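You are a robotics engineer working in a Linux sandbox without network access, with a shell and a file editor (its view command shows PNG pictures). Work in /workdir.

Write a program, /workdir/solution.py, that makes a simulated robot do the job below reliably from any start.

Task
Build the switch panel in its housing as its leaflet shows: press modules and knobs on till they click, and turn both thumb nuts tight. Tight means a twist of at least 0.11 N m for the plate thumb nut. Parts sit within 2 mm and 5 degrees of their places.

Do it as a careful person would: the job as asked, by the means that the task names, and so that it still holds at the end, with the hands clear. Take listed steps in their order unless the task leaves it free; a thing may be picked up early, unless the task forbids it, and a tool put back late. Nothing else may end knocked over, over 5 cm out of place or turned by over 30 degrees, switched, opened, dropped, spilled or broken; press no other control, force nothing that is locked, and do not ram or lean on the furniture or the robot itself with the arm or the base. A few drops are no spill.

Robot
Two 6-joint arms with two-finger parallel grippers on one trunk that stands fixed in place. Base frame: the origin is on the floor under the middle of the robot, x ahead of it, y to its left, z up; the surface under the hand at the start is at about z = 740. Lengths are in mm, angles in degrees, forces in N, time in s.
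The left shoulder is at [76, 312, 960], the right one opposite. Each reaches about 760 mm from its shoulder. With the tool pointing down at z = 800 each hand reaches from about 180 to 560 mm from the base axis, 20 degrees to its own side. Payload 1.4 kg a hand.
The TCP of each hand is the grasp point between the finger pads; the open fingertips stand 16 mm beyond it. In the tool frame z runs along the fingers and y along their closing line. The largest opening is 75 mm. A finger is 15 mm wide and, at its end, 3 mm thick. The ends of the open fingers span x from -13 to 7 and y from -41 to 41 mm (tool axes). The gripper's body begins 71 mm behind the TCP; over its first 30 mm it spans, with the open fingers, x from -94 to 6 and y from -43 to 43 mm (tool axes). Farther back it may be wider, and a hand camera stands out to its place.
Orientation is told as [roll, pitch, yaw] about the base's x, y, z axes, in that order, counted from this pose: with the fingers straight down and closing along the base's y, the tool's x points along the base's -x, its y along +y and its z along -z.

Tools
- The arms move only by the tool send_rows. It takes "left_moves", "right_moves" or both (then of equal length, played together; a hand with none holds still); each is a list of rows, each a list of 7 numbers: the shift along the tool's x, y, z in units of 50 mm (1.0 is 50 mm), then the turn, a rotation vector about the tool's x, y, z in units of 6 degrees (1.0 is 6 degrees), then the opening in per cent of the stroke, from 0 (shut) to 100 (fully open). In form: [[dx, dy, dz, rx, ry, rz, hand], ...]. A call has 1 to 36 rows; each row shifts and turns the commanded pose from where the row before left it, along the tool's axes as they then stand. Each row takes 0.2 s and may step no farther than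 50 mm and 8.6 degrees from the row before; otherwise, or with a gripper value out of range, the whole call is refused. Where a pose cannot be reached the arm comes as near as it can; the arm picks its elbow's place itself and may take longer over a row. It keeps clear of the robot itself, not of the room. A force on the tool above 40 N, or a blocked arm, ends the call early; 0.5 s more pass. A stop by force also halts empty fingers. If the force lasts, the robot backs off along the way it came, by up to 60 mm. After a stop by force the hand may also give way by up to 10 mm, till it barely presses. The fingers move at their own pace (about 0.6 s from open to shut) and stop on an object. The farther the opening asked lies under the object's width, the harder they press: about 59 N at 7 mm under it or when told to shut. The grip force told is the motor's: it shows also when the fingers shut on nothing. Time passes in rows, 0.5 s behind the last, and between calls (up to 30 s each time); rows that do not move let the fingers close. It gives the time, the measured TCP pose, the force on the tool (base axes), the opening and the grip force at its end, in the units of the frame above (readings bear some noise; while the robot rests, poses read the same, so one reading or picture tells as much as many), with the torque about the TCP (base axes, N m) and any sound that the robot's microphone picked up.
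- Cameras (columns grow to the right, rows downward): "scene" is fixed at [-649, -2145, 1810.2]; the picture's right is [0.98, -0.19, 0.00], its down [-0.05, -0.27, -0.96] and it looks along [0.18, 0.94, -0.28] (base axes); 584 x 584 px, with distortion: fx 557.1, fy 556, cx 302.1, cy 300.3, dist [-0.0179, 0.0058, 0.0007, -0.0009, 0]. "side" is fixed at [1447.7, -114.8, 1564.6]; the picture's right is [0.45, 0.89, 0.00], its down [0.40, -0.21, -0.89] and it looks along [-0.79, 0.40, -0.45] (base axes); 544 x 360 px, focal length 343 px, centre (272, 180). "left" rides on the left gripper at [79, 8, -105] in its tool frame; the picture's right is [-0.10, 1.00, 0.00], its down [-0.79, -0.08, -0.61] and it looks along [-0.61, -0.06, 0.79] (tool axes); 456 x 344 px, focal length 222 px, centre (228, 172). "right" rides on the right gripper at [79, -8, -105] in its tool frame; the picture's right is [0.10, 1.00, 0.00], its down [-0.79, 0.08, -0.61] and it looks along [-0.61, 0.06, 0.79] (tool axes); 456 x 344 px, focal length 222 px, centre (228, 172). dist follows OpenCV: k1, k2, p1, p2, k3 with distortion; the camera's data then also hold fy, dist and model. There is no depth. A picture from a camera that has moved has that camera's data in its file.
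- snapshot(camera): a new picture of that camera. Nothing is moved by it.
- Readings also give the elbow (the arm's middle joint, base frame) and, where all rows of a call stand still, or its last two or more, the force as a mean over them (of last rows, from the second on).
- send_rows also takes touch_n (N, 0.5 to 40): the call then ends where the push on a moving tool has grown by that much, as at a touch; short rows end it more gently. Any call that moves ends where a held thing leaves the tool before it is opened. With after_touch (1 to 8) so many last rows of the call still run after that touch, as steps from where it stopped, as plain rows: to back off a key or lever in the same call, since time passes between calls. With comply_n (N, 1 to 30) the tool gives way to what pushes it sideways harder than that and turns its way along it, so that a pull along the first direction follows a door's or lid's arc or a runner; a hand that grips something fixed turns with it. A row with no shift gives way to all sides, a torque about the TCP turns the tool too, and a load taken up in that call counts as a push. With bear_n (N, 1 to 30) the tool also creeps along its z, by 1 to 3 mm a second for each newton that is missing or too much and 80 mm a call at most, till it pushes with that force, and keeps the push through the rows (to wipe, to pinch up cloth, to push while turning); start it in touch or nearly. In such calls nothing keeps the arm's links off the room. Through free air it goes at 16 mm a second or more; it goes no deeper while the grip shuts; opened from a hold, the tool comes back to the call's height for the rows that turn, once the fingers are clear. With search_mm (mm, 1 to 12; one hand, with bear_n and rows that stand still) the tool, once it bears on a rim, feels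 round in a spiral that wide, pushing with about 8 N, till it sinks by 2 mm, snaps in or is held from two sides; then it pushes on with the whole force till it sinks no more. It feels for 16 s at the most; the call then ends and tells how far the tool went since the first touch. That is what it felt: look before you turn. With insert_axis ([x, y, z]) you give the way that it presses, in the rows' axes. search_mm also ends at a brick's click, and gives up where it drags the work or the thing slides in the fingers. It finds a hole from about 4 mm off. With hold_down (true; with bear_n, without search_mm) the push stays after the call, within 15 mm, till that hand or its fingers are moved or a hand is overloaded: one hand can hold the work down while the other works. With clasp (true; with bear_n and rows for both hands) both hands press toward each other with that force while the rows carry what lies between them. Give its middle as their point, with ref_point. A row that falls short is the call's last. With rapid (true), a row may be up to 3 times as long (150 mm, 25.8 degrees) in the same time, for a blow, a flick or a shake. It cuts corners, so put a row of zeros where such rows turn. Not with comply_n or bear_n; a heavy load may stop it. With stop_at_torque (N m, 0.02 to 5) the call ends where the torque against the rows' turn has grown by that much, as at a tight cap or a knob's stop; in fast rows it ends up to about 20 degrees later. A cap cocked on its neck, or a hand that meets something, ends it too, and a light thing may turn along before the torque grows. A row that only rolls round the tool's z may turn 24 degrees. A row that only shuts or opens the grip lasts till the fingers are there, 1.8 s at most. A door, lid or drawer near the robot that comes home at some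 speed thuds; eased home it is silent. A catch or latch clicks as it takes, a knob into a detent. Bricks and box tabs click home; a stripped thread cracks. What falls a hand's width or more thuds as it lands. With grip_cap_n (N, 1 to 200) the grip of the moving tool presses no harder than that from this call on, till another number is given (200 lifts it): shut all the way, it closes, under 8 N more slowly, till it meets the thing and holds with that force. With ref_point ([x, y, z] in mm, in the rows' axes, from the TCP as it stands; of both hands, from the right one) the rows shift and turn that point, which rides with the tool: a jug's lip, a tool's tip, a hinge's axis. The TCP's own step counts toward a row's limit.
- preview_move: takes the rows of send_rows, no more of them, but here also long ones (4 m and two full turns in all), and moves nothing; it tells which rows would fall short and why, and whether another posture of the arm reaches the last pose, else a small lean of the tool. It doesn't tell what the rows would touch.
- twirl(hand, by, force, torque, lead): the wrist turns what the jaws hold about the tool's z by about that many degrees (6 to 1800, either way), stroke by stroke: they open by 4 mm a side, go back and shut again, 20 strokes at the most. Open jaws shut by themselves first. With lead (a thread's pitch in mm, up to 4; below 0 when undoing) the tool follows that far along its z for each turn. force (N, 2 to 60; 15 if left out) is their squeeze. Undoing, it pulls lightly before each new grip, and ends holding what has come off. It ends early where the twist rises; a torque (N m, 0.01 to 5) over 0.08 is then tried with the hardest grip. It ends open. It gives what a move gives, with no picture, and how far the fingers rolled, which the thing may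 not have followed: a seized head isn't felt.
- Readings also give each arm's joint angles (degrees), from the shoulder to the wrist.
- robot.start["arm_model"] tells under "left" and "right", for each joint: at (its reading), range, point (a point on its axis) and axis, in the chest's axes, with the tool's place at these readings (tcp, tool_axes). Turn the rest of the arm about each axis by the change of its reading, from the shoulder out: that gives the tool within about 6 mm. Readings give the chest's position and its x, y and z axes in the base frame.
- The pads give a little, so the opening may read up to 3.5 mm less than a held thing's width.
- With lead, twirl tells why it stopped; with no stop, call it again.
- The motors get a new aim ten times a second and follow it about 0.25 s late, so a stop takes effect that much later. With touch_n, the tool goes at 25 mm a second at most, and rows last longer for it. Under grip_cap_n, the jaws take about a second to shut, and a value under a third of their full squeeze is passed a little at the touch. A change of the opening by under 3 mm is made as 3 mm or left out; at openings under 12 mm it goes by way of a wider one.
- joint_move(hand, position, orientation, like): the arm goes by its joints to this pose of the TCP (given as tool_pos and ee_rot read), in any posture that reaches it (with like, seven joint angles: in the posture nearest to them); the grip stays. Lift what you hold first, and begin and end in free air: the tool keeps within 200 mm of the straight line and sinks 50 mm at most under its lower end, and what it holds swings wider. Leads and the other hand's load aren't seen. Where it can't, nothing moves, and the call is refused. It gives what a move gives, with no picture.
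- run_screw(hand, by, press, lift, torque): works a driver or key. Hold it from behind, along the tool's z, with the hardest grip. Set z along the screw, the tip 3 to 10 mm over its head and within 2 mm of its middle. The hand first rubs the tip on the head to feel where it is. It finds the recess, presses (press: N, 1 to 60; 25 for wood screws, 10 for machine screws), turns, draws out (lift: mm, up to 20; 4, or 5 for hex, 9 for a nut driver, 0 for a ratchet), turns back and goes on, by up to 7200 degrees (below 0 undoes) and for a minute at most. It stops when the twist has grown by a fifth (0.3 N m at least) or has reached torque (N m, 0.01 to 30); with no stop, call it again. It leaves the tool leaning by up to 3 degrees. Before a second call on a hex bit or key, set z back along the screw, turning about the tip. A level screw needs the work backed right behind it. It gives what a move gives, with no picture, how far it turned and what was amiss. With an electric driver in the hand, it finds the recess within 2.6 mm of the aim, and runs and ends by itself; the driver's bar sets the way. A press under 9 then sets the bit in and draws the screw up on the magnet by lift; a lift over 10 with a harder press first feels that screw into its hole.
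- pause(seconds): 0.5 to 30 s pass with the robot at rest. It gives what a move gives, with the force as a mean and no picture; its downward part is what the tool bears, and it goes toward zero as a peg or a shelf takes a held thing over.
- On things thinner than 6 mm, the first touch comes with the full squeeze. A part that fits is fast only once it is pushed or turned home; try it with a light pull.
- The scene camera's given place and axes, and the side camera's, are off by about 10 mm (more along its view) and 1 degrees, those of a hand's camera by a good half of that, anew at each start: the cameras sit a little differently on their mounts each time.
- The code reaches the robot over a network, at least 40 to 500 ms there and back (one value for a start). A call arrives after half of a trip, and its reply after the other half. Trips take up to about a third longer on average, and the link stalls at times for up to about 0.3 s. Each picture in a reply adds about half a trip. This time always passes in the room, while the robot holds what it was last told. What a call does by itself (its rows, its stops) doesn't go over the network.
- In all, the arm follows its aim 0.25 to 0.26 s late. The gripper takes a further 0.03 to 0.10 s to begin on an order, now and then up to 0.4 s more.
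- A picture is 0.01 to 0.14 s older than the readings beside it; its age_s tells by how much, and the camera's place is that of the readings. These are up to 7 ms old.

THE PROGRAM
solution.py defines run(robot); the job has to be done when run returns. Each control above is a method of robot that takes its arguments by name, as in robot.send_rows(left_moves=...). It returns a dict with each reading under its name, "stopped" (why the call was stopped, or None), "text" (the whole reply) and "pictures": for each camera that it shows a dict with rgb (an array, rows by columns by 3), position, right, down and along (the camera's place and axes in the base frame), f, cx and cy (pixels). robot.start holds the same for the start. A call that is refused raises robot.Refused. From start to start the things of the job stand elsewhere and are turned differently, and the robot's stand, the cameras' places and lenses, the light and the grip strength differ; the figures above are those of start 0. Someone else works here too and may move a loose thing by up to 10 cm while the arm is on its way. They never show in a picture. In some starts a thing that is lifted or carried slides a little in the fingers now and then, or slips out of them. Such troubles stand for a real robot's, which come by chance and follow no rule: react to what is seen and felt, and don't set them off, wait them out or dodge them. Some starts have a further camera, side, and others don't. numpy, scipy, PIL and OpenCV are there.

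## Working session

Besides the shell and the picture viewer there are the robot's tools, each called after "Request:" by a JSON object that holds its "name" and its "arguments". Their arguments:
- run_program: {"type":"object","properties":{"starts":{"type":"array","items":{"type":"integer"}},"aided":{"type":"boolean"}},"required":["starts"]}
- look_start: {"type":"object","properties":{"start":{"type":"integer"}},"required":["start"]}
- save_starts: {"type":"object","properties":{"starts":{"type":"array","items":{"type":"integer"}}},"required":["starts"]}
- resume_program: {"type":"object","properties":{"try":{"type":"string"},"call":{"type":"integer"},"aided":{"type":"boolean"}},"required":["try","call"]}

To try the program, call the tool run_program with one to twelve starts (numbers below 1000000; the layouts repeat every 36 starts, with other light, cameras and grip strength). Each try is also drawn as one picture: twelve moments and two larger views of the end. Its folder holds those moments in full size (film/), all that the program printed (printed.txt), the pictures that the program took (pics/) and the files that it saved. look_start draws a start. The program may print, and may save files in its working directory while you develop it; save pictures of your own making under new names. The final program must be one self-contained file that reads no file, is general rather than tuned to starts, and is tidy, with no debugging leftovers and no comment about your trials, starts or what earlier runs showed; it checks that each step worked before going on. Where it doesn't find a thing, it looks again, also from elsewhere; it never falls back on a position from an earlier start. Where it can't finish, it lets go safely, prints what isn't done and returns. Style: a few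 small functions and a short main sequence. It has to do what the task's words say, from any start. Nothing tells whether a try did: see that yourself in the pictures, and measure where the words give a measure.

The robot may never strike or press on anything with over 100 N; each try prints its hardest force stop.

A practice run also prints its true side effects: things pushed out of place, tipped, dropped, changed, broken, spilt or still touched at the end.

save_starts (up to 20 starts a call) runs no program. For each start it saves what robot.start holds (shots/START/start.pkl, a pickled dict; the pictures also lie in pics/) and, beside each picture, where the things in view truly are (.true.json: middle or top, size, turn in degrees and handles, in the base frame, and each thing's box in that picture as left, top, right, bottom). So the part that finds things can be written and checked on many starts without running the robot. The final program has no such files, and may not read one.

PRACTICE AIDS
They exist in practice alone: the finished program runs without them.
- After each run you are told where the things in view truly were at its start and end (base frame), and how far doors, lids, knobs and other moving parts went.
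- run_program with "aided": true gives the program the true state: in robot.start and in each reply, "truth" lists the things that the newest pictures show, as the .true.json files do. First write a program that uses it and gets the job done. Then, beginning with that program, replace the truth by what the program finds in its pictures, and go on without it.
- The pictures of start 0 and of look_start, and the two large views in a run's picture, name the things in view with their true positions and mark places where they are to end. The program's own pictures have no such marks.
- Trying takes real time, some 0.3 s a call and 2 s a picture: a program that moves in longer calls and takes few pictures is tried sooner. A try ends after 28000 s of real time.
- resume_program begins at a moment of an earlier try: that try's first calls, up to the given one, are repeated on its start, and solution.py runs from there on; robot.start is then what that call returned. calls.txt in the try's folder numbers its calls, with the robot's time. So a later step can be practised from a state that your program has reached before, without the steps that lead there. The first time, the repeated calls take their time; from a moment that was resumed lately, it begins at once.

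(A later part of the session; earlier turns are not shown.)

```bash
cd /workdir/src; cat f_parts.py i_fit.py j_main.py
```

```text
# ---------------------------------------------------------------- the parts
# The housing's origin is the middle of its top face; each part's is the middle of its underside.

HOUSING_TOP = BENCH + 43
SLOTS = {"blue": (34, -31), "white": (34, 0), "black": (34, 31),
         "green": (-34, -31), "yellow": (-34, 0), "red": (-34, 31)}
DIMMERS = ("yellow", "blue", "black")
STUDS = ((0, 60), (0, -60))
BOX = 0, 0, 146, 146, -43, 0
LUGS = [(0, y, 26, 24, -43, -38) for y in (84, -84)]
ROUND_ABOUT = np.array([(0, 0), (1, 0), (-1, 0), (0, -1), (0, 1), (2, 0), (-2, 0), (0, 0)])


class Part:
    """A loose part; called with the eye's place, it gives its edge model.

    Fitting: seat is where it belongs in the housing, rim how far over that it first meets its
    counterpart, spots where round that it is tried, drop how far it sinks at least once it has entered.
    Holding: size is its width between the fingers, room how much wider they open, tips where on it
    they end (x, z), swing how far the hand turns it either way; weight is in N.
    Shape: solids are boxes that stand for it, middle is the height of its middle, across its widths
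    there by axis, rests the turns that lay it on each of its faces, stand the height it is laid out at.
    Seeing: core are points that show its colour, area is its size in a picture (mm2), hunt how to
    search for it, sure the score that a sighting needs.
    State: place is where it was last seen, from the housing, score by how much that sighting was
    better than sure, misses the places where it could not be taken.
    """

    drop, weight, swing, stand, is_round = 6, 0, 0, 0, False
    across, rests = {}, [(0, 0, 0)]
    place, score, misses, fitted, dropped = None, 0, (), False, False

    def __call__(self, eye):
        edges = self.edges(eye)
        return edges if self.is_round else edges[in_sight(eye, edges[:, :3], self.solids)]

    @property
    def ample(self):
        """The score at which a search may end."""
        return 0.3 if self.dropped else 0.12

    def guesses(self, view, mask, level):
        return [pose([*p[:2], level]) for p in blobs(view, mask, level + self.middle, *self.area)]

    def tint(self, view, mask, T):
        """How much of the part shows its colour."""
        return fill(view, mask, T, self.core)

    def way_up(self, view, T):
        """How well the picture bears out which face of the part is in view."""
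        return 1

    def lowest(self, T):
        return min(apply(T, corners(box))[:, 2].min() for box in self.solids)

    def seated(self):
        return np.add(self.solids, [*self.seat[:2], 0, 0, self.seat[2], self.seat[2]])

    def lying(self, turn):
        """Its pose when it lies so turned on the level 0, with its middle over the origin."""
        T = pose(R=rot(turn)) @ pose((0, 0, -self.middle))
        return moved(T, (0, 0, -self.lowest(T)))

    def resting(self, T):
        """T turned the least way onto one of the part's faces."""
        ups = [T[:3, :3] @ (rot(turn)[2] * [s, s, 1]) for turn in self.rests for s in (1, -1)]
        return moved(T, turn=np.degrees(np.cross(max(ups, key=lambda up: up[2]), (0, 0, 1))))

    def stands_round(self, T):
        return self.is_round and abs(T[2, 2]) > 0.7

    def ways(self, high):
        """The poses that the part may lie in, each with how to search for it."""
        if not self.dropped:
            return [(np.eye(4), self.hunt)]
        spread = 30, 30, 4, 0.5 + 6 * high, 0.5 + 6 * high, 15
        return [(rest, (self.hunt[0], yaws, spread)) for rest in map(self.lying, self.rests)
                for yaws in ([(0,)] if self.stands_round(rest) else [span(90, 12), 180 + span(90, 12)])]

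    def pin(self, view, mask, guess, rest, hunt):
        """Score and pose of the part round the guess, if it lies in this way."""
        def model(eye):
            edges = self(apply(inv(rest), eye))
            return np.c_[apply(rest, edges[:, :3]), edges[:, 3:6] @ rest[:3, :3].T, edges[:, 6]]

        def judge(T):
            return self.tint(view, mask, T @ rest) * self.way_up(view, T @ rest)
        score, T = pin_down(view, guess, model, *hunt, judge)
        return score, T @ rest

    def spot(self, view, housing, expected=None):
        """Scores and poses of all that looks like the part; with an expected pose, only near that.

        A dropped part may lie on any of its faces, on the bench or on the housing.
        """
        mask, found = colour_mask(view, self.colour), []
        for level in {BENCH + self.stand, BENCH, HOUSING_TOP + 2} if self.dropped else [BENCH + self.stand]:
            high = level > HOUSING_TOP
            for guess in self.guesses(view, mask, level):
                near = expected is None or norm(gap(guess, expected)[:2]) < 130
                for way in self.ways(high) if near and not (high and np.abs(gap(guess, housing)[:2]).max() > 85) else ():
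                    score, T = self.pin(view, mask, guess, *way)
                    eye, top = apply(inv(housing), [view.cam[:3, 3], apply(T, (0, 0, self.middle)) + [0, 0, 12]])
                    found.append((score * in_sight(eye, top[None], [BOX])[0] - 0.1 * high, T))
        return found

    def confirm(self, view, expected):
        """Score and pose of the part close by the expected pose, where its colour counts for little."""
        mask = colour_mask(view, self.colour)
        return pin_down(view, expected, self, (3, 3, 3), (0,), (3, 3, 2, 0.3, 0.3, 1.5),
                        lambda T: np.clip(self.tint(view, mask, T) / 0.7, self.sure + 0.2, 1) * self.way_up(view, T))

    def grasp(self, lean):
        """The tool's pose on the part for fitting it."""
        tips = finger_corners(0, 1)[0] * [1, 0, 1]
        return hand_at(np.r_[self.tips[0], 0, self.tips[1]] - apply(hand_at((0, 0, 0), 0, lean), tips), 0, lean)


class Module(Part):
    size, room, rim, tips, sure, middle, area = 20.1, 25, 24.8, (-1, 27.4), 0.5, 20, (250, 4500)
    rests = [(0, 0, 0), (0, 82.2, 0), (85, 0, 0)]
    spots = (0.5, 0) + ROUND_ABOUT * (-1, 0.7)
    core = grid(span(18, 6), span(9, 6), np.arange(4, 25, 5))
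    hunt = (22, 14, 5), span(90, 10), (30, 30, 3, 0.5, 0.5, 15)
    BOXES = [(0, 0, 41.2, 22.7, 0, 24.8), (0, 0, 48, 27, 24.8, 25.8), (0, 0, 31.5, 21.2, 25.8, 36)]
    EDGES = np.vstack([box_edges(box) for box in BOXES])

    def __init__(self, colour):
        self.name, self.colour, self.seat = f"{colour} module", colour, (*SLOTS[colour], -24.8)
        if colour in DIMMERS:
            self.solids = self.BOXES + [(0, 0, 8, 8, 36, 49)]
        else:
            self.solids, self.rests = self.BOXES + [(0, 0, 24, 14, 36, 40.5)], self.rests + [(0, 180, 0)]
        self.across = {0: 44, 1: 23, 2: self.solids[-1][5] - 2}

    def edges(self, eye):
        return self.EDGES


class Plate(Part):
    name, colour, seat = "cover plate", "brass", (0, 0, 2.3)
    size, room, rim, tips, sure, middle, area = 69, 6, 13.5, (-2, 5.5), 0.65, 3, (2500, 40000)
    stand, weight = 12, 1.4
    spots = ROUND_ABOUT * (-1.3, 1.4)
    core = grid([-60, -10, 60], span(60, 30), [3])
    hunt = (50, 40, 4), span(40, 5), (60, 60, 5, 1, 1, 10)
    EDGES = np.vstack([rectangle(0, 0, 150, 150, z, 0, 10) for z in (0, 3)] + [box_edges((0, 0, 12.6, 69.8, 3, 14.9))]
                      + [rectangle(x, y, 33.5, 22.4, 3, 0, 4) for x, y in SLOTS.values()]
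                      + [circle(x, y, 2.8, 3, 0, 8) for x, y in STUDS])
    solids = ([(x, 0, a, 150, 0, 3) for x, a in ((-62.9, 24.2), (0, 34.5), (62.9, 24.2))] + [(0, 0, 12.6, 69.8, 3, 14.9)]
              + [(0, y, 150, b, 0, 3) for y, b in ((-58.6, 32.8), (-15.5, 8.6), (15.5, 8.6), (58.6, 32.8))])

    def edges(self, eye):
        return self.EDGES


class Round(Part):
    is_round, room, stand, middle = True, 14, 8, 9
    hunt = (14, 10, 9), (0,), (20, 20, 4, 0.3, 0.3, 0.1)


class Knob(Round):
    size, rim, tips, sure, drop, area, across = 23.2, 11, (-2, 7.5), 0.72, 5, (250, 1100), {1: 23, 2: 17}
    core = grid(span(7, 7), span(7, 7), [2, 8, 14])
    solids, rests = [(0, 0, 24, 24, 0, 17)], [(0, 0, 0), (0, 85, 0), (0, 180, 0)]
    spots = (0.7, 0) + ROUND_ABOUT * (1.8, 1.4)

    def __init__(self, colour):
        self.name, self.colour, self.seat = f"{colour} knob", colour, (*SLOTS[colour], 14.3)

    def edges(self, eye):
        bore = circle(0, 0, 3.65, 0)[:16 * int(eye[2] < -0.2 * norm(eye))]
        return np.vstack([drum_edges(eye, 12.35, 0, 17.7, 4.5), bore])

    def way_up(self, view, T):
        """The top is plain, with no bore."""
        if apply(inv(T), view.cam[:3, 3])[2] < 30:
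            return 1
        face = view.log.mean(2)[view.pixels(view.project(apply(T, grid(span(5, 1), span(5, 1), [17.7]))))]
        return 1 - np.clip((np.median(face) - np.percentile(face, 10) - 5) / 40, 0, 0.3)


class Nut(Round):
    name, colour, swing, middle = "thumb nut", "steel", 40, 7
    size, rim, tips, sure, drop, area, across = 17.4, 10.5, (-2, 6.5), 0.68, 3.6, (50, 700), {1: 17, 2: 13.5}
    core = np.vstack([circle(0, 0, r, z, n=12) for r, z in ((6.2, 14), (7.8, 4.1))]
                     + [circle(0, 0, 9.4, z, n=24) for z in (6, 9, 12)])[:, :3]
    solids, rests = [(0, 0, 19, 19, 4.1, 14), (0, 0, 12, 12, 0, 4.1)], [(0, 0, 0), (0, 90, 0), (0, 180, 0)]
    spots = (-1, 0) + ROUND_ABOUT * (-1.6, 1.3)

    def __init__(self, stud):
        self.seat = (*stud, 5.2)

    def edges(self, eye):
        body = 9.4, 4.1, 14.2
        return np.vstack([drum_edges(eye, *body), circle(0, 0, 2.65, 14.2 * (eye[2] > 7), np.sign(eye[2] - 7), 10),
                          past_drum(eye, drum_edges(eye, 6.4, 0.2, 3.8, n=20), *body)])

    def tint(self, view, mask, T):
        """Bright steel mirrors what lies round it; only what faces up looks grey."""
        return fill(view, mask, T, self.core[np.argsort(-apply(T, self.core)[:, 2])[:12]])

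    def guesses(self, view, mask, level):
        found = [pose([*p[:2], level]) for p in dark_spots(view, level + 14, 2.6)]
        found = [T for T in found if self.tint(view, mask, T) > 0.8]
        return found + [pose([*p[:2], level]) for p in blobs(view, mask, level + 15, *self.area) if self.dropped]


class Panel:
    """The housing with what has been fitted so far; called with the eye's place, its edge model."""

    OUTLINE = np.vstack([line((-56, s * 73.2, 0), (56, s * 73.2, 0), 0, 14, 0) for s in (1, -1)]
                        + [line((s * 73.1, -68, 2.2), (s * 73.1, 68, 2.2), 0, 16, 0) for s in (1, -1)]
                        + [line((s * 62, t * 73.1, 2.2), (s * 71, t * 73.1, 2.2), 0, 4, 0) for s, t in grid([1, -1], [1, -1])])
    COVERED = np.vstack([rectangle(0, 0, 150.9, 150.7, z, 0, 14) for z in (2.3, 5.2)]
                        + [rectangle(0, 0, 12.7, 69.8, z, 0, 4) for z in (5.2, 17.1)])

    def __init__(self):
        self.modules, self.plate = [Module(colour) for colour in SLOTS], Plate()
        self.nuts, self.knobs = [Nut(stud) for stud in STUDS], [Knob(colour) for colour in DIMMERS]
        self.parts = self.modules + [self.plate] + self.nuts + self.knobs
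        self.stands = []    # where parts were laid out on wooden stands

    def __call__(self, eye):
        edges, foot = ([self.COVERED], (34.1, 21.7, 5.2)) if self.plate.fitted else ([self.OUTLINE], (49, 27.2, 1.5))
        for module in self.modules:
            x, y, _ = module.seat
            if module.fitted:
                edges += [rectangle(x, y, *foot, 0, 4), rectangle(x, y, 32.1, 20.5, 12.5, 0, 4)]
            else:
                edges.append(rectangle(x, y, 42.7, 23.7, 0, 1))
        edges = np.vstack(edges)
        return edges[in_sight(eye, edges[:, :3], self.solids())]

    def solids(self):
        boxes = [BOX] + LUGS + [(x, y, 5, 5, 0, 15) for x, y in STUDS]
        return boxes + [box for part in self.parts if part.fitted for box in part.seated()]


# ---------------------------------------------------------------- fitting

CLICKS = {"snap", "click"}


def find_panel(arm, view, panel):
    """Updates where the housing is, as this arm's readings have it here."""
    prior = upright(arm.housing[:3, 3], yaw_of(arm.housing))
    share, T = pin_down(view, prior, panel, (3, 3, 3), (0,), (3, 3, 3, 0.5, 0.5, 0.5))
    if share > 0.5:
        arm.housing = T
    note(None, share, gap(T, prior))


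def rehearse(grasp, panel, part):
    """Measures the housing with the empty hand held as it will hold the part over it."""
    arm = grasp.arm
    arm.grip = 100.0
    goal = seat_of(arm, part) @ pose((0, 0, part.rim + 20)) @ grasp.pose
    arm.move(moved(goal, (-25, 0, 25)), goal)
    for _ in range(2):
        arm.settle(goal, (2, 2, 3, 2, 2, 2))
        find_panel(arm, arm.look(), panel)
        note("rehearse", *SEEN, gap(arm.pose, goal))
    rise(arm, 875)


def holds(arm, part):
    return abs(arm.width - part.size) < 2.5


def measure(arm, panel, part, carried=True):
    """Updates where the held part is, searching wider if it has slid, and the panel unless that is covered."""
    if arm.width < part.size / 2:
        raise Slipped
    view, guess = arm.look(), arm.pose @ arm.held
    score, T = pin_down(view, guess, part, (3, 3, 3), (0,), (1, 1, 1, 0.3, 0.3, 0.3))
    for turn in (-8, 0, 8) if carried and score < 0.6 else ():
        slid = pin_down(view, moved(guess, turn=turn * arm.pose[:3, 1]), part, (6, 3, 6), (0,), (4, 2, 4, 2, 4, 0.5))
        if slid[0] > max(score, 0.75):
            note("SLID", score, slid[0], gap(slid[1], guess))
            score, T = slid
    if score > 0.6:
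        arm.held = inv(arm.pose) @ T
    view.hide_boxes(arm.pose @ arm.held, part.solids)
    if part is not panel.plate:
        find_panel(arm, view, panel)
    note("measure", score, gap(T, guess), *(SEEN if part is not panel.plate else ()), "off", off_seat(arm, part))


def off_seat(arm, part):
    """How far the held part is off its seat, along the seat's axes."""
    seat = seat_of(arm, part)
    return (gap(arm.pose @ arm.held, seat).reshape(2, 3) @ seat[:3, :3]).ravel()


def over_seat(arm, part, x, y, z):
    """The tool pose that has the held part this far off its seat."""
    return seat_of(arm, part) @ pose((x, y, z)) @ inv(arm.held)


def height_on_axis(arm, part, T):
    """How far off the seat's axis, and how high over the seat, the line of sight to a round part passes.

    A picture tells that far better than it tells the part's distance.
    """
    eye, p = apply(inv(seat_of(arm, part)), [(arm.pose @ arm.mount)[:3, 3], T[:3, 3]])
    ray = p - eye
    p = p - ray * (p[:2] @ ray[:2]) / (ray[:2] @ ray[:2])
    note("  axis", norm(p[:2]), p[2])
    return norm(p[:2]), p[2]


def bear(arm, part, x, y):
    """Lands the part on the rim and bears on it lightly. Returns the aim that does so."""
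    at = arm.held[:3, 3]
    aim = arm.land(over_seat(arm, part, x, y, part.rim), at, 2) + arm.load(arm.angles, (0, 0, -3), at)
    note("  landed", off_seat(arm, part) - [0, 0, part.rim, 0, 0, 0])
    arm.send([aim], 2)
    return aim


def peck(arm, panel, part, x, y):
    """Whether a round part slides onto its pin at this spot."""
    bear(arm, part, x, y)
    note("  peck", off_seat(arm, part) - [0, 0, part.rim, 0, 0, 0])
    housing = arm.housing
    measure(arm, panel, part, False)
    aside, height = height_on_axis(arm, part, arm.pose @ arm.held)
    near = norm(off_seat(arm, part)[:2]) < 5
    arm.housing = housing
    return near and aside < 2 and height < part.rim - part.drop


def stir(arm, panel, part, x, y):
    """Whether a flat part drops in at this spot as it is stirred on the rim, harder each turn."""
    aim, q = bear(arm, part, x, y), arm.angles
    for turn in range(7):
        off = off_seat(arm, part)
        note("  stir", turn, off - [0, 0, part.rim, 0, 0, 0])
        if off[2] < part.rim - part.drop:
            return True
        if norm(off[:2]) > 5 or turn == 6:
            return False
        a = (turn + np.arange(1, 9) / 8) * 2 * np.pi
        radius = 0.8 + 0.55 * a / (2 * np.pi)
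        arm.send([aim + arm.load(q, f, arm.held[:3, 3]) for f in np.c_[radius * np.cos(a), radius * np.sin(a), 0 * a]], 0)


def enter(arm, panel, part):
    """Starts the held part into or onto its counterpart, trying round the place seen."""
    arm.move(over_seat(arm, part, -25, 0, part.rim + 40), over_seat(arm, part, 0, 0, part.rim + 16), step=25)
    measure(arm, panel, part)
    for x, y in part.spots:
        at = arm.held[:3, 3]
        arm.move(over_seat(arm, part, x, y, part.rim + 8), push=0)
        arm.settle(over_seat(arm, part, x, y, part.rim), (1, 1, 2.5, 1, 1.5, 1), at, 6)
        measure(arm, panel, part)
        arm.settle(over_seat(arm, part, x, y, part.rim), (0.5, 0.4, 2.5, 1, 1.5, 0.7), at, 4.5)
        note("settled", x, y, *NUDGES[-2:], off_seat(arm, part))
        if norm(off_seat(arm, part)[:2]) < 8 and (peck if part.is_round else stir)(arm, panel, part, x, y):
            return True
    return False


def relax(arm):
    """Takes the load off the arm without moving the tool."""
    for _ in range(2):
        arm.send([arm.aim_for(arm.angles, np.zeros(6))], 2)


def press(arm, part, pushes):
    """Slides the part home and presses, push after push, until it clicks. Returns how high it stayed."""
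    arm.heard, arm.weight = set(), 0
    x, y = off_seat(arm, part)[:2] + [0.6, 0]
    goal = over_seat(arm, part, x, y, 0)
    arm.move(goal, step=4, push=3)
    q = arm.solve(goal, arm.angles)[0]
    for push in pushes:
        note("  press", push, off_seat(arm, part), arm.force, arm.heard)
        if arm.heard & CLICKS:
            break
        arm.send([arm.aim_for(q, arm.heading) + arm.load(q, (0, 0, -push), arm.held[:3, 3])], 3)
    height = off_seat(arm, part)[2]
    arm.send([arm.aim_for(q, np.zeros(6))], 3)
    relax(arm)
    note("pressed", height, off_seat(arm, part), arm.heard)
    return height


def click_home(grasp, panel, part):
    press(grasp.arm, part, (8, 13, 18, 23, 28, 32))
    return bool(grasp.arm.heard & CLICKS)


def lay_down(grasp, panel, part):
    return press(grasp.arm, part, (5, 9)) < 3


def is_down(arm, panel, nut):
    """Whether the picture shows the nut at the foot of its stud."""
    view, seat = arm.look(), seat_of(arm, nut)
    score, T = pin_down(view, seat, nut, (3, 3, 6), (0,), (2, 2, 5, 0.3, 0.3, 0.3))
    view.hide_boxes(T, nut.solids)
    find_panel(arm, view, panel)
    note("is_down", score, *SEEN)
    aside, height = height_on_axis(arm, nut, T)
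    return score > 0.5 and aside < 2.5 and height < 1.8


def stroke(arm, nut, hold, grip):
    """Takes a new hold of the nut and turns it on; yields the twist read after every 20 degrees."""
    arm.jaws(nut.size + 15)
    arm.anchor()
    arm.move(*map(hold, range(-30, nut.swing + 1, 10)), push=0)
    arm.settle(hold(nut.swing), (2, 2, 2.5, 3, 3, 4), tries=5)
    arm.jaws(0, grip_cap_n=grip)
    if arm.width < nut.size / 2:
        raise Slipped
    for angle in range(nut.swing - 20, -nut.swing - 1, -20):
        if holds(arm, nut) and arm.move(hold(angle + 10), hold(angle), push=1, turn=5.1, rest=2):
            yield arm.moment[2] + np.cross(arm.pose[:3, 3] - seat_of(arm, nut)[:3, 3], arm.force)[2] / 1000
    note("  stroke", grip, arm.width, gap(arm.pose, hold(angle)), arm.band[1:4], arm.centre[1:4])
    arm.move(arm.pose, push=0, rest=1)


def screw_down(grasp, panel, nut):
    """Runs the nut down stroke by stroke, until the twist has risen well over that of idle turning."""
    arm, seat = grasp.arm, seat_of(grasp.arm, nut)

    def hold(angle):
        return seat @ upright((0, 0, -1.5), angle) @ grasp.pose
    tool, arm.held, twists, grip, stalls = inv(arm.held), None, [], 30, 0
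    arm.move(*[seat @ upright((0, 0, 5), -a) @ tool for a in range(0, nut.swing + 1, 10)], push=2, turn=5.1)
    relax(arm)
    for _ in range(50):
        for twist in stroke(arm, nut, hold, grip):
            twists.append(twist)
            rises = np.sort(twists) - min(np.median(twists), 0.17)
            if len(rises) > 8 and rises[-2] > 0.18:
                note("  tight", np.array(twists[-8:]) * 10)
                relax(arm)
                arm.jaws(nut.size + 15)
                arm.move(moved(hold(0), (0, 0, 10)), push=0)
                if is_down(arm, panel, nut):
                    return True
                twists, stalls = [min(twist, np.median(twists)) for twist in twists], stalls + 1
                break
        note("     ", np.array(twists[-4:]) * 10)
        if stalls > 2:
            break
        if twists and max(twists[-4:]) > np.median(twists) + 0.1:
            grip = min(grip + 7, 51)
    let_go(arm, nut)
    raise Failed("a thumb nut does not run down its stud")


def fit(arms, panel, part):
    """Fits one part; after a mishap it starts over."""
    secure = {Plate: lay_down, Nut: screw_down}.get(type(part), click_home)
    for _ in range(5):
        note("=====", part.name)
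        try:
            grasp = pick(arms, panel, part)
            if enter(grasp.arm, panel, part):
                part.fitted = secure(grasp, panel, part)
                let_go(grasp.arm, part)
            else:
                set_down(grasp.arm, part, facing(grasp.arm, part, part.place))
            if part.fitted:
                return
        except Slipped:
            note("SLIPPED")
            part.score, part.dropped = 0, True
            for arm in arms:
                arm.held, arm.weight = None, 0
                rise(arm)
    raise Failed(f"the {part.name} is not in its place")


# ---------------------------------------------------------------- the job

def withdraw(arms, panel):
    """Puts back a part that is still held and takes both hands clear."""
    part = next((part for part in panel.parts if not part.fitted), None)
    for arm in arms:
        with suppress(Failed, Slipped, arm.robot.Refused):
            if arm.held is not None:
                set_down(arm, part, facing(arm, part, part.place))
        with suppress(Failed, Slipped, arm.robot.Refused):
            arm.jaws(arm.width + 8)
            park(arm)


def run(robot):
    arms, panel = [Arm(robot, "left"), Arm(robot, "right")], Panel()
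    try:
        for arm in reversed(arms):
            calibrate(sole(arms, arm), panel)
            survey(arm, panel, panel.parts)
        panel.stands = [part.place for part in panel.parts if part.stand and part.score > 0]
        for part in panel.parts:
            fit(arms, panel, part)
            note(checkpoint(arms, panel))
    except (Failed, robot.Refused) as problem:
        print(f"Stopped: {problem}. Not fitted:", ", ".join(part.name for part in panel.parts if not part.fitted))
    withdraw(arms, panel)
```

```bash
cd /workdir/dev; cat last.py; cat n6.py; cat hooks.py; grep -n "spot\|righting\|survey" ../runs/045_start2032/notes.txt | sed -n '20,80p' | cut -c1-150
```

```text
from lib import *
V=logviews(sys.argv[1]);ks=[int(k) for k in sys.argv[2].split(',')];b=[int(k) for k in sys.argv[3].split(',')] if len(sys.argv)>3 else (0,0,456,344);s=float(sys.argv[4]) if len(sys.argv)>4 else 1
sheet([flip(np.uint8(V[k].rgb[:,:,::-1])) for k in ks],'../v/a.png',int(1830//((b[2]-b[0])*s)),s,b,[k%len(V) for k in ks])
from lib import *
V=logviews(sys.argv[1]);ims=[]
for a in sys.argv[2:]:
    col,ks=a.split(':')
    p=Knob(col) if col!='steel' else Nut((0,60));p.dropped=True
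    for k in map(int,ks.split(',')):
        v=V[k];f=sorted(p.spot(v,v.d['housing']),key=lambda o:-o[0]);seen=[];out=''
        for s,T in f:
            if s>.6 and not any(T[:3,2]@z>.8 for z in seen):
                seen.append(T[:3,2]);out+=' | %.2f (%.1f) axis %s'%(s,p.way_up(v,T),T[:3,2].round(1))
        print(col,k,out)
        if f:
            T=f[0][1];im=np.vstack([crop(v,T,lambda e:p(e)[:0],3,24,8),crop(v,T,p,3,24,8)]);cv2.putText(im,str(k),(2,14),0,.5,(0,255,255));ims.append(im)
while len(ims)%12: ims.append(ims[0]*0)
cv2.imwrite('../v/a.png',np.vstack([np.hstack(ims[i:i+12]) for i in range(0,len(ims),12)]))
import pickle
np.set_printoptions(precision=1,suppress=True,linewidth=200)
LOG=[];NOTES=[];SENDS=[];NOW=[0,0]
def dump():
    pickle.dump(LOG,open('log.pkl','wb'));pickle.dump(SENDS,open('sends.pkl','wb'));open('notes.txt','w').write('\n'.join(NOTES)+'\n')
SEEN=[];NUDGES=[]
def note(*a):
    if a[0] is None:
        if len(a)>1: SEEN[:]=a[1:]
        return
    NOTES.append('%4d %3d '%(NOW[0],len(LOG)-1)+' '.join('%.2f'%x if isinstance(x,(float,np.floating)) else re.sub(r'\s+',' ',str(x)).replace('[ ','[') for x in a))
def P(x,y,z,yaw=0,lean=0): return hand_at((x,y,z),yaw,lean)
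_look=Arm.look
def look(self,tag=''):
    v=_look(self);LOG.append(dict(tag=tag,side=self.side,rgb=np.uint8(v.rgb),cam=v.cam,mount=self.mount,width=self.width,link=self.link.copy(),offset=self.offset.copy(),housing=self.housing,held=self.held,time=self.reply['time']));return v
Arm.look=look
_send=Arm.send
def send(self,aims,rest=2,*a,**o):
    q0,a0=self.q.copy(),self.aim.copy();r=_send(self,aims,rest,*a,**o);NOW[0]=self.reply['time']
    SENDS.append(dict(side=self.side,q0=q0,a0=a0,aims=aims,rest=rest,q=self.q.copy(),heading=self.heading.copy(),band=self.band.copy(),centre=self.centre.copy(),force=self.force,moment=self.moment,time=NOW[0],width=self.width))
    if not r: note('STOP',str(self.reply['stopped'])[:110],self.force)
    if 'out of reach' in self.reply['text']: note('REACH')
    h=re.findall('heard: .*',self.reply['text'])
    if h: note('   ',h)
    return r
Arm.send=send
_settle,_nudge=Arm.settle,Arm.nudge
def nudge(self,*a): NUDGES[-1]+=1;return _nudge(self,*a)
def settle(self,*a,**k):
    NUDGES.append(0);_settle(self,*a,**k)
    if NUDGES[-1]==k.get('tries',12): NUDGES[-1]=99
Arm.settle,Arm.nudge=settle,nudge
def truth(robot,name):
    T=robot.snapshot(camera='side' if 'side' in robot.start['pictures'] else 'scene').get('truth',[])
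    return [(t['centre'],t['yaw'],t['tilt'],t['foot_top_z']) for t in T if t['name'].startswith(name)]
def sound(arm): return [l for l in arm.reply['text'].split('\n') if not l.startswith(('left','right','time','chest'))]
def state(arm): return {k:getattr(arm,k) for k in ('offset','link','band','centre','heading','grip','aim','command','mount','told_mount','housing','held','weight','zero','points','axes','home','limits')}
def save(L,R,panel):
    dump();pickle.dump(dict(left=state(L),right=state(R),fitted=sum(p.fitted for p in panel.parts)),open('state.pkl','wb'))

def checkpoint(arms,panel):
    n=sum(p.fitted for p in panel.parts)
    pickle.dump(dict(left=state(arms[0]),right=state(arms[1]),fitted=n,time=NOW[0],places=[(p.place,p.score) for p in panel.parts]),open('state%d.pkl'%n,'wb'))
95:1575  47 survey thumb nut 0.28 [-31.7 70.4 3.2] -0.70 0.25
96:1630  55 spot 40 0.21 [-1.2 -1.4 0.5 -0.1 -0.3 -0. ] 0.37
97:1637  56 spot 23 0.34 [-0.3 -1.9 0.8 -0. -0. -0.1] 0.37
99:1655  57 spot 8 0.31 [-0.7 -1.7 0.1 0. -0. -0.1] 0.37
164:2289  62 spot 40 0.24 [-1.5 1.7 1.6 -0.2 0.1 0.3] 0.22
165:2292  63 spot 23 0.22 [0.1 -0.3 -0.6 -0. 0. -0. ] 0.22
167:2303  64 spot 8 0.26 [-0.4 -0.2 -0.3 -0. -0. -0. ] 0.22
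172:2319  65 survey yellow knob 0.19 [-142.3 -239.7 -20.8] -83.66 85.16
173:2340  69 survey yellow knob 0.36 [-131.4 -229.7 -27.3] 40.31 84.78
174:2340  69 righting right 23 84.78 40.31 lean 55.00 -> [358.8 -326.3 740. ] 0.00 -5.00
175:2347  70 spot 40 0.10 [37.7 23.7 -13.9 0. -0. -35. ] 84.85
177:2355  71 survey yellow knob 0.11 [-133.1 -233.4 -24.9] 4.62 84.85
178:2375  75 survey yellow knob 0.13 [-133.4 -229.7 -24.7] 40.80 84.78
179:2401  80 survey yellow knob 0.15 [-140.8 -243.5 -34.4] -0.69 0.25
180:2423  84 spot 40 0.12 [21.2 13.9 2.5 31.8 -79.2 14.9] 84.79
181:2433  85 survey black knob 0.02 [-138.9 -138.9 -39.3] -0.68 0.25
182:2440  87 survey blue knob 0.26 [-138.3 -192.2 -37.9] -0.68 0.25
183:2440  87 survey black knob 0.17 [-137.6 -139.7 -38.2] -0.68 0.25
184:2447  88 survey blue knob 0.28 [-137.7 -192.2 -39.1] -0.56 0.22
185:2447  88 survey black knob 0.24 [-137.5 -139.6 -39. ] -0.56 0.22
186:2450  89 survey yellow knob 0.06 [-129.7 -235.7 -27.9] 2.63 84.85
187:2469  93 survey yellow knob 0.08 [-132.4 -229.8 -26. ] 40.97 84.78
188:2495  98 survey yellow knob 0.12 [-137. -259.4 -40.8] -0.70 0.25
189:2510 101 righting right 23 0.25 -0.70 lean 10.00 -> [440.3 -333.4 740. ] 0.11 -5.00
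190:2520 102 spot 40 0.27 [6.7 29.4 12.5 41.4 -75.7 29.7] 84.78
191:2523 102 righting right 23 84.78 46.59 lean 10.00 -> [374.5 -327.6 752. ] 85.00 -5.00
192:2528 103 spot 40 0.24 [-5.6 3.2 2.7 -0. 0. 21.3] 84.79
193:2531 103 righting right 17 84.79 67.93 lean 10.00 -> [366.3 -317.9 752. ] 85.00 85.00
194:2537 104 spot 40 0.31 [4.8 -8.3 0.1 -0. 0. -54.3] 84.83
195:2540 104 righting right 17 84.83 13.65 lean 10.00 -> [366.3 -317.9 752. ] 85.00 85.00
196:2546 105 spot 40 0.17 [-8. -18.6 -6.7 -0. -0. -116.6] 85.20
197:2549 105 righting right 23 85.20 -102.97 lean 10.00 -> [356.6 -326.1 752. ] 85.00 175.00
198:2558 106 spot 40 0.35 [-0.8 25.5 9.1 167.9 -26.9 0.9] 84.81
199:2561 106 righting right 17 84.81 -96.35 lean 10.00 -> [366.3 -317.9 752. ] 85.00 -95.00
200:2568 107 spot 40 0.32 [8.9 -4.3 -2.5 -0. 0. -54.9] 84.80
201:2571 107 righting right 17 84.80 -151.27 lean 10.00 -> [366.3 -317.9 752. ] 85.00 -95.00
202:2577 108 spot 40 0.11 [-3.5 -20.4 -8.7 -0. -0. -126.9] 85.19
203:2580 108 righting right 23 85.19 81.80 lean 10.00 -> [356.6 -326.1 752. ] 85.00 -5.00
204:2588 109 spot 40 0.30 [-6.1 24.1 12.5 169.8 -9.1 1.2] 84.83
205:2592 109 righting right 17 84.83 90.92 lean 10.00 -> [366.3 -317.9 752. ] 85.00 85.00
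206:2598 110 spot 40 0.26 [9. -2.6 -3.6 -0. 0. -55.8] 84.79
207:2601 110 righting right 23 84.79 35.08 lean 10.00 -> [374.5 -327.6 752. ] 85.00 -5.00
208:2606 111 spot 40 0.32 [-1.1 5.1 -3.9 0. -0. 26.2] 84.78
209:2609 111 righting right 17 84.78 61.29 lean 10.00 -> [366.3 -317.9 752. ] 85.00 85.00
210:2615 112 spot 40 0.26 [1.7 -9.8 3.7 -0. 0. -53.6] 84.84
211:2618 112 righting right 17 84.84 7.68 lean 10.00 -> [364.8 -335.8 752. ] 85.00 -95.00
212:2626 113 spot 40 0.25 [-5.4 2.5 -1. 0. -0. 0.4] 84.84
213:2629 114 spot 23 0.25 [-6.4 8.6 1.6 -0. 0. 91.4] 84.85
214:2633 114 righting right 23 84.85 99.44 lean 10.00 -> [374.5 -327.6 752. ] 85.00 -5.00
215:2637 115 spot 40 0.31 [-0.1 -1.1 -0.8 -0. -0. 0.5] 84.85
216:2641 116 spot 23 0.28 [0.3 0.6 1.3 0. 0. 2. ] 84.86
218:2648 117 spot 8 0.16 [6.5 -3.2 -3.9 -0. 0. -65.7] 84.79
219:2653 117 righting right 23 84.79 36.23 lean 10.00 -> [374.5 -327.6 752. ] 85.00 -5.00
220:2659 118 spot 40 0.18 [4.2 1.9 -0.1 0. -0. 22.7] 84.78
221:2662 118 righting right 17 84.78 58.91 lean 10.00 -> [366.3 -317.9 752. ] 85.00 85.00
222:2668 119 spot 40 0.18 [1.2 -9.8 2.4 -0. 0. -56.4] 84.85
223:2671 119 righting right 23 84.85 2.51 lean 10.00 -> [374.5 -327.6 752. ] 85.00 -5.00
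224:2676 120 spot 40 0.29 [-1.2 5.1 0.7 0. -0. 33.3] 84.79
225:2679 120 righting right 23 84.79 35.84 lean 10.00 -> [374.5 -327.6 752. ] 85.00 -5.00
226:2684 121 spot 40 0.24 [1.8 5.7 -6.9 0. -0. 20.5] 84.78
228:2698 122 spot 40 0.24 [0.6 -0.9 4.9 0.1 0. -0. ] 0.25
```

```bash
cd /workdir/src; cat a_geom.py b_edges.py c_view.py e_find.py
```

```text
"""Builds the switch panel: modules, cover plate, thumb nuts and knobs.

Lengths are in mm, angles in degrees, poses are 4 x 4 matrices in the base frame.
"""
import re
from collections import namedtuple
from contextlib import suppress

import cv2
import numpy as np
from numpy.linalg import inv, norm
from scipy.optimize import least_squares
from scipy.spatial.transform import Rotation

BENCH = 740.0
DOWN = np.diag([-1.0, 1.0, -1.0])


class Failed(Exception):
    """A step that could not be finished."""


class Slipped(Exception):
    """The held part has left the fingers."""


# ---------------------------------------------------------------- geometry

def rot(vector):
    return Rotation.from_rotvec(np.radians(vector)).as_matrix()


def rotvec(R):
    return np.degrees(Rotation.from_matrix(R).as_rotvec())


def pose(p=(0, 0, 0), R=np.eye(3)):
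    T = np.eye(4)
    T[:3, :3], T[:3, 3] = R, p
    return T


def upright(p, yaw=0.0):
    return pose(p, rot([0, 0, yaw]))


def hand_at(p, yaw=0.0, lean=0.0):
    """Tool pose whose fingers point down and forward by lean, closing level."""
    return pose(p, rot([0, 0, yaw]) @ rot([0, -lean, 0]) @ DOWN)


def moved(T, shift=(0, 0, 0), turn=(0, 0, 0)):
    """T shifted and turned on the spot, along and about the base axes."""
    return pose(T[:3, 3] + shift, rot(turn) @ T[:3, :3])


def gap(A, B):
    """The shift and turn that take B to A."""
    return np.r_[A[:3, 3] - B[:3, 3], rotvec(A[:3, :3] @ B[:3, :3].T)]


def apply(T, X):
    return np.asarray(X) @ T[:3, :3].T + T[:3, 3]


def yaw_of(T):
    return np.degrees(np.arctan2(-T[0, 1], T[1, 1]))


def tilt_of(T):
    return np.degrees(np.arccos(np.clip(T[2, 2], -1, 1)))


def twin(T, like):
    """Of the two poses that a part with half-turn symmetry has at T, the one more like the other pose."""
    return min(T, T @ upright((0, 0, 0), 180), key=lambda A: norm(gap(A, like)[3:]))


def grid(*axes):
    return np.stack(np.meshgrid(*axes, indexing="ij"), -1).reshape(-1, len(axes))


def span(reach, step):
    return np.arange(-(reach // step), reach // step + 1) * step


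# ---------------------------------------------------------------- edge models
# An edge model has one row a sample: point, tangent, and which side is brighter (0: either).

def line(a, b, side=0, n=5, margin=0.15):
    a, b = np.array(a, float), np.array(b, float)
    t = np.linspace(margin, 1 - margin, n)[:, None]
    return np.c_[a + (b - a) * t, np.tile((b - a) / norm(b - a), (n, 1)), np.full(n, side)]


def rectangle(x, y, length, width, z, side=0, n=5):
    c = [(x + i * length / 2, y + j * width / 2, z) for i, j in ((1, 1), (-1, 1), (-1, -1), (1, -1))]
    return np.vstack([line(c[i - 1], c[i], side, n) for i in range(4)])


def circle(x, y, radius, z, side=0, n=16):
    a = np.arange(n) * 2 * np.pi / n
    return np.c_[x + radius * np.cos(a), y + radius * np.sin(a), np.full(n, z),
                 -np.sin(a), np.cos(a), 0 * a, np.full(n, side)]


def in_sight(eye, X, boxes):
    """Which points no box (x, y, length, width, bottom, top) hides from the eye."""
    seen, ray = np.ones(len(X), bool), eye - X + 1e-9
    for x, y, length, width, z0, z1 in boxes:
        a = (np.array([x - length / 2, y - width / 2, z0]) + 0.05 - X) / ray
        b = (np.array([x + length / 2, y + width / 2, z1]) - 0.05 - X) / ray
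        seen &= np.maximum(np.minimum(a, b).max(1), 0) >= np.maximum(a, b).min(1)
    return seen


def corners(box):
    x, y, length, width, z0, z1 = box
    return grid([x - length / 2, x + length / 2], [y - width / 2, y + width / 2], [z0, z1])


def box_edges(box):
    x, y, length, width, z0, z1 = box
    posts = [line((x + i * length / 2, y + j * width / 2, z0), (x + i * length / 2, y + j * width / 2, z1), 0, 4, 0.25)
             for i in (-1, 1) for j in (-1, 1)]
    return np.vstack([rectangle(x, y, length, width, z, 0, 6) for z in (z0, z1)] + posts)


def drum_edges(eye, radius, z0, z1, fillet=0.0, n=32):
    """What shows of a drum on the z axis: its rims (a rounded top only in outline) and its two flanks."""
    top, foot = circle(0, 0, radius - fillet, z1 - fillet, 0, n), circle(0, 0, radius, z0, 0, n)
    out = foot[:, :3] * [1, 1, 0] / radius
    facing, over = out @ eye - radius, eye[2] - z1
    up = np.arctan2(np.abs(facing), abs(over))[:, None]
    top[:, :3] += fillet * (out * np.cos(up) + np.sin(up) * [0, 0, 1])
    near, far = facing > 0.12 * norm(eye[:2]), facing < -0.12 * norm(eye[:2])
    edges = [top[far | near & (fillet < 1) if over > 0 else near], foot[near | far & (eye[2] < z0)]]
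    for s in (-1, 1):
        a = np.arctan2(eye[1], eye[0]) + s * np.arccos(min(radius / norm(eye[:2]), 1))
        x, y = radius * np.cos(a), radius * np.sin(a)
        edges.append(line((x, y, z0), (x, y, z1 - fillet), 0, int(0.65 * (z1 - fillet - z0)) + 1, 0.12))
    return np.vstack(edges)


def past_drum(eye, edges, radius, z0, z1):
    """The samples that such a drum does not hide from the eye."""
    ray = eye - edges[:, :3]
    X = edges[:, None, :3] + np.arange(1, 25)[:, None] * (ray / norm(ray, axis=1)[:, None])[:, None]
    return edges[~((norm(X[..., :2], axis=2) < radius) & (X[..., 2] > z0) & (X[..., 2] < z1)).any(1)]


FINGER = np.array([(5.42, 2.62, 15.39), (5.33, 7.53, -11.91), (5.44, 23.76, -51.05), (4.76, -0.04, 15.12),
                   (-5.68, -0.05, 15.02), (-18.71, 0.05, 1.11), (-47.85, 2.05, -31.16)])


def finger_corners(width, side):
    return (FINGER + [0, width / 2, 0]) * [1, side, 1]


def hand_points(width):
    """Points all over the fingers, the gripper's body and the camera, in the tool's frame."""
    X = [grid(np.linspace(-96, 8, 8), span(45, 15), [-70, -100]), grid([70, 90], span(30, 15), [-96]),
         grid([60, 90], span(15, 15), [-120]), [(110, 0, -150)]]
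    for s in (1, -1):
        c = finger_corners(width + 4, s)
        X += [line(c[i], c[j], 0, 7, 0)[:, :3] for i, j in ((0, 1), (1, 2), (4, 5), (5, 6), (2, 6))]
    return np.vstack(X)


def finger_edges(width):
    out = []
    for s in (1, -1):
        c = finger_corners(width, s)
        out += [line(c[i], c[j], -s, n) for i, j, n in ((0, 1, 6), (1, 2, 10), (4, 3, 4), (5, 4, 6), (6, 5, 6))]
        out.append(line(c[3], c[0], -s, 3, 0.4))
    return np.vstack(out)


# ---------------------------------------------------------------- pictures

class View:
    """One picture of a hand camera, with the true pose of that camera."""

    def __init__(self, picture, cam, mount=None, width=None):
        self.rgb = np.float32(picture["rgb"])
        self.f, self.centre = picture["f"], np.array([picture["cx"], picture["cy"]])
        self.size = np.array(self.rgb.shape[1::-1])
        self.cam = cam
        self.hidden = np.zeros(self.rgb.shape[:2], np.uint8)
        if mount is not None:
            self.hide_gripper(cam @ inv(mount), width)
        self.log, self.light = np.log(self.rgb + 25) * 60, (self.rgb / 255) ** 2.2

    def hide(self, X):
        hull = cv2.convexHull(np.int32(np.clip(self.project(X), -3000, 3000) + 0.5))
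        cv2.fillConvexPoly(self.hidden, hull, 1)
        cv2.polylines(self.hidden, [hull], True, 1, 4)

    def hide_boxes(self, T, boxes):
        for box in boxes:
            self.hide(apply(T, corners(box)))

    def hide_gripper(self, tool, width):
        for s in (1, -1):
            c = finger_corners(width, s)
            self.hide(apply(tool, c[[0, 1, 3, 4, 5]]))
            self.hide(apply(tool, np.vstack([c[[1, 2, 5, 6]], c[[2, 2, 6]] + [(0, 9 * s, -18), (-40, 9 * s, -18), (-20, 0, -30)]])))
        self.hide(apply(tool, grid([5, -95], [-46, 46], [-62, -90])))

    def project(self, X):
        Y = (X - self.cam[:3, 3]) @ self.cam[:3, :3]
        return Y[..., :2] / np.maximum(Y[..., 2:], 1) * self.f + self.centre

    def on_level(self, uv, z):
        """Where the rays through these pixels meet the level z."""
        uv = np.asarray(uv, float)
        ray = np.concatenate([(uv - self.centre) / self.f, np.ones_like(uv[..., :1])], -1) @ self.cam[:3, :3].T
        return self.cam[:3, 3] + ray * (z - self.cam[2, 3]) / np.minimum(ray[..., 2:], -1e-3)

    def pixels(self, uv):
        i = np.int32(np.clip(uv + 0.5, 0, self.size - 1))
        return i[..., 1], i[..., 0]

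    def shows(self, uv):
        return (uv > 2).all(-1) & (uv < self.size - 3).all(-1) & (self.hidden[self.pixels(uv)] == 0)

    def outline(self, T, edges):
        """Pixels, tangents and normals of an edge model at the pose T."""
        uv = self.project(apply(T, edges[:, :3]))
        t = self.project(apply(T, edges[:, :3] + 0.1 * edges[:, 3:6])) - uv
        t /= norm(t, axis=1)[:, None] + 1e-12
        return uv, t, np.c_[-t[:, 1], t[:, 0]]

    def edges_of(self, T, model):
        return model(apply(inv(T), self.cam[:3, 3]))

    def sweep(self, T, model, shifts, yaws=(0,), blur=1.3, keep=1):
        """The shifts and yaws of T that lay the model on the strongest edges, best first."""
        smooth = cv2.GaussianBlur(self.log, (0, 0), blur)
        gx, gy = (cv2.Sobel(smooth, cv2.CV_32F, *d, scale=blur / 8) for d in ((1, 0), (0, 1)))
        found = []
        for yaw in yaws:
            A = moved(T, turn=(0, 0, yaw))
            edges = self.edges_of(A, model)[::2]
            n = self.outline(A, edges)[2]
            scores = []
            for part in np.array_split(shifts, len(shifts) // 4000 + 1):
                uv = self.project(apply(A, edges[:, :3]) + part[:, None])
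                i = self.pixels(uv)
                g = gx[i] * n[:, :1] + gy[i] * n[:, 1:]
                g = np.where(edges[:, 6], g.mean(-1) * edges[:, 6], norm(g, axis=-1) / 1.7)
                scores.append((np.tanh(g / 7) * self.shows(uv)).mean(1))
            scores = np.concatenate(scores)
            for _ in range(keep):
                k = scores.argmax()
                found.append((scores[k], moved(A, shifts[k])))
                scores[norm(shifts - shifts[k], axis=1) < 8] = -1
        return [A for _, A in sorted(found, key=lambda f: -f[0])[:keep]]

    def match(self, T, edges, reach):
        """For each sample, the picture's edge within reach across it, and whether there is one."""
        uv, t, n = self.outline(T, edges)
        s = span(reach + 1, 0.5)
        profile = 0
        for along in (-1, 0, 1):
            at = np.float32((uv + along * t)[:, None] + s[:, None] * n[:, None])
            profile = profile + cv2.remap(self.light, at, None, cv2.INTER_CUBIC, borderMode=cv2.BORDER_REPLICATE) / 3
        g, s = (profile[:, 2:] - profile[:, :-2]) / (profile.mean(1, keepdims=True) + 0.02), s[1:-1]
        g = np.where(edges[:, 6:], g.mean(2) * edges[:, 6:], norm(g, axis=2) / 1.7)
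        a, b, c = g[:, :-2], g[:, 1:-1], g[:, 2:]
        peak = (b >= a) & (b >= c) & (b > 0.05)
        k = np.arange(len(g)), np.argmax(peak * b * np.exp(-0.5 * (s[1:-1] / reach) ** 2), 1)
        offset = s[1:-1][k[1]] + 0.25 * (a[k] - c[k]) / np.minimum(a[k] - 2 * b[k] + c[k], -1e-6)
        shown = self.shows(uv)
        return n, np.where(peak[k] & shown, offset, np.nan), shown

    def fit(self, T, model, spread, reaches=(4, 3, 2, 2, 1.5), prior=None):
        """Refines T on the picture's edges, held to the prior by spread (mm, degrees).

        Returns the pose, the share of shown samples that lie on an edge, and their number.
        """
        prior, weight = T if prior is None else prior, 1 / np.square(spread)
        for reach in reaches:
            edges = self.edges_of(T, model)
            n, offset, shown = self.match(T, edges, reach)
            ok = ~np.isnan(offset)
            X, offset = edges[ok, :3], offset[ok]
            uv = self.project(apply(T, X))
            J = np.array([((self.project(apply(moved(T, d[:3], d[3:]), X)) - uv) * n[ok]).sum(1)
                          for d in np.eye(6) * 0.01]).T / 0.01
            step = np.zeros(6)
            for _ in range(8):
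                w = 1 / (1 + ((offset - J @ step) / (reach / 4)) ** 2) / 0.6 ** 2
                step = np.linalg.solve(J.T @ (J * w[:, None]) + np.diag(weight),
                                       J.T @ (w * offset) + weight * gap(prior, T))
            T = moved(T, step[:3], step[3:])
        hits = int((np.abs(offset - J @ step) < 0.7).sum())
        return T, hits / max(shown.sum(), 1), hits


# ---------------------------------------------------------------- finding things

def colour_mask(view, colour):
    """Pixels of that colour, judged against the bench so that light and colour cast drop out."""
    rgb = cv2.GaussianBlur(view.rgb, (0, 0), 0.7) + 4
    r, g, b = np.moveaxis(rgb, 2, 0)
    plain = (view.hidden == 0) & (g > r) & (g > 0.93 * b) & (g < 1.4 * r) & (g > 45)
    bench = np.median(rgb[plain], 0) if plain.sum() > 500 else np.array([100, 115, 105])
    r, g, b = np.moveaxis(rgb / bench * [0.88, 1, 0.91], 2, 0)
    top, low = np.maximum(np.maximum(r, g), b), np.minimum(np.minimum(r, g), b)
    mask = {"red": (r > 1.9 * g) & (r > 1.9 * b),
            "yellow": (g > 1.9 * b) & (r > g) & (r < 1.5 * g),
            "green": (g > 1.5 * r) & (g > 1.25 * b),
            "blue": (b > 1.6 * r) & (b > 1.3 * g),
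            "brass": (g > 1.3 * b) & (r > 1.05 * g),
            "steel": (top < 1.3 * low) & (r + b > 1.88 * g) & (top > 0.4),
            "white": (top < low * np.where(low > 1.05, 1.2, 1.1)) & (low > 0.65) & (r > 0.92 * g),
            "black": (top < 1.4 * low) & (top < np.where(r + b > 1.95 * g, 0.7, 0.45))}[colour]
    return mask & (view.hidden == 0)


def in_work_area(places):
    reach = norm(places[:, None, :2] - [(76, 312), (76, -312)], axis=2).min(1)    # from the nearer shoulder
    return (reach < 730) & (np.abs(places[:, 1] - 40) < 450)


def blobs(view, mask, z, smallest, largest):
    """Places on the level z of the patches of the mask whose size (mm2) is in the range."""
    mask = cv2.morphologyEx(np.uint8(mask), cv2.MORPH_OPEN, np.ones((3, 3)))
    _, _, stats, centres = cv2.connectedComponentsWithStats(mask)
    places = view.on_level(centres[1:], z)
    areas = stats[1:, 4] * ((places - view.cam[:3, 3]) @ view.cam[:3, 2] / view.f) ** 2
    return places[(areas > smallest) & (areas < largest) & in_work_area(places)]


def dark_spots(view, z, radius):
    """Places on the level z that look like a dark hole of this radius, darker than all round it."""
    grey = cv2.GaussianBlur(view.log.mean(2), (0, 0), 0.8)
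    rows, columns = np.nonzero((grey == cv2.erode(grey, np.ones((5, 5)))) & (view.hidden == 0))
    places = view.on_level(np.c_[columns, rows], z)
    ring = grey[view.pixels(view.project(places[:, None] + circle(0, 0, 2.3 * radius, 0, n=12)[:, :3]))]
    depth = np.percentile(ring, 15, axis=1) - grey[rows, columns]
    return places[(depth > 15) & in_work_area(places) & (norm(places - view.cam[:3, 3], axis=1) < 350)]


def fill(view, mask, T, points):
    """Share of the shown points of a thing that lie in the mask; less if much of it is hidden."""
    uv = view.project(apply(T, points))
    shown = view.shows(uv)
    return mask[view.pixels(uv)][shown].sum() / max(shown.sum(), 0.75 * len(uv))


def pin_down(view, guess, model, reach, yaws, spread, judge=lambda T: 1):
    """Searches round the guess, coarse then fine. Returns the best score (0 to 1) and pose."""
    pixel = norm(guess[:3, 3] - view.cam[:3, 3]) / view.f
    step, best = max(2 * pixel, 1.5), (0, guess)
    shifts = grid(*[span(r, step) for r in reach])
    for T in view.sweep(guess, model, shifts, yaws, 1.6, 4):
        T = view.sweep(T, model, grid(*[span(min(r, 1.5 * step), step / 2) for r in reach]), blur=1)[0]
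        T, share, hits = view.fit(T, model, spread, (3, 2, 2, 1.5), pose(guess[:3, 3], T[:3, :3]))
        best = max(best, (share * judge(T) * (hits > 20), T), key=lambda b: b[0])
    return best
```

```bash
cd /workdir/dev; python n6.py 045_start2032 yellow:69,102,103,104,105,106,107,108,109,110,111,112,113,114,115,116,117,118,119,120,121
```

```text
yellow 69  | 0.98 (1.0) axis [-0.8 -0.7  0.1]
yellow 102  | 0.89 (1.0) axis [-0.7 -0.7  0.1] | 0.66 (1.0) axis [ 0.7 -0.7  0.1]
yellow 103  | 0.82 (1.0) axis [-1.   0.1  0.1] | 0.77 (1.0) axis [-0.4 -0.9  0.1]
yellow 104  | 0.93 (1.0) axis [-1.  -0.2  0.1] | 0.70 (1.0) axis [-0.4  0.9  0.1] | 0.64 (1.0) axis [0.3 1.  0.1]
yellow 105  | 0.79 (1.0) axis [0.2 1.  0.1] | 0.72 (1.0) axis [-1.   0.3  0.1] | 0.66 (1.0) axis [-0.  0.  1.] | 0.64 (1.0) axis [ 0. -0. -1.]
yellow 106  | 0.77 (1.0) axis [-0.8 -0.6  0.1] | 0.75 (1.0) axis [-0.  -1.   0.1] | 0.67 (1.0) axis [ 0.  0. -1.]
yellow 107  | 0.94 (1.0) axis [-0.9 -0.5  0.1]
yellow 108  | 0.73 (1.0) axis [0.1 1.  0.1]
yellow 109  | 0.79 (1.0) axis [ 0.1 -1.   0.1] | 0.71 (1.0) axis [ 0. -0. -1.]
yellow 110  | 0.88 (1.0) axis [-0.8 -0.6  0.1]
yellow 111  | 0.94 (1.0) axis [-0.5 -0.9  0.1]
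yellow 112  | 0.88 (1.0) axis [-1.  -0.1  0.1] | 0.77 (1.0) axis [-0.3  0.9  0.1]
yellow 113  | 0.88 (1.0) axis [ 0.2 -1.   0.1] | 0.68 (1.0) axis [-0.  0. -1.] | 0.60 (1.0) axis [-0.8 -0.5  0.1]
yellow 114  | 0.77 (1.0) axis [ 0.2 -1.   0.1] | 0.71 (1.0) axis [-0.9 -0.5  0.1]
yellow 115  | 0.88 (1.0) axis [ 0.2 -1.   0.1] | 0.62 (1.0) axis [ 0.  0. -1.]
yellow 116  | 0.77 (1.0) axis [ 0.2 -1.   0.1] | 0.67 (1.0) axis [-0.8 -0.5  0.1] | 0.67 (1.0) axis [ 0. -0. -1.]
yellow 117  | 0.73 (1.0) axis [-0.8 -0.5  0.1] | 0.72 (1.0) axis [0. 0. 1.] | 0.67 (0.9) axis [ 1.  -0.1  0.1] | 0.60 (1.0) axis [-0. -0. -1.]
yellow 118  | 0.80 (1.0) axis [-0.5 -0.9  0.1] | 0.79 (1.0) axis [-1.   0.3  0.1]
yellow 119  | 0.80 (0.9) axis [-1.  -0.1  0.1]
yellow 120  | 0.91 (1.0) axis [-0.8 -0.6  0.1]
yellow 121  | 0.86 (1.0) axis [-0.5 -0.8  0.1]
```

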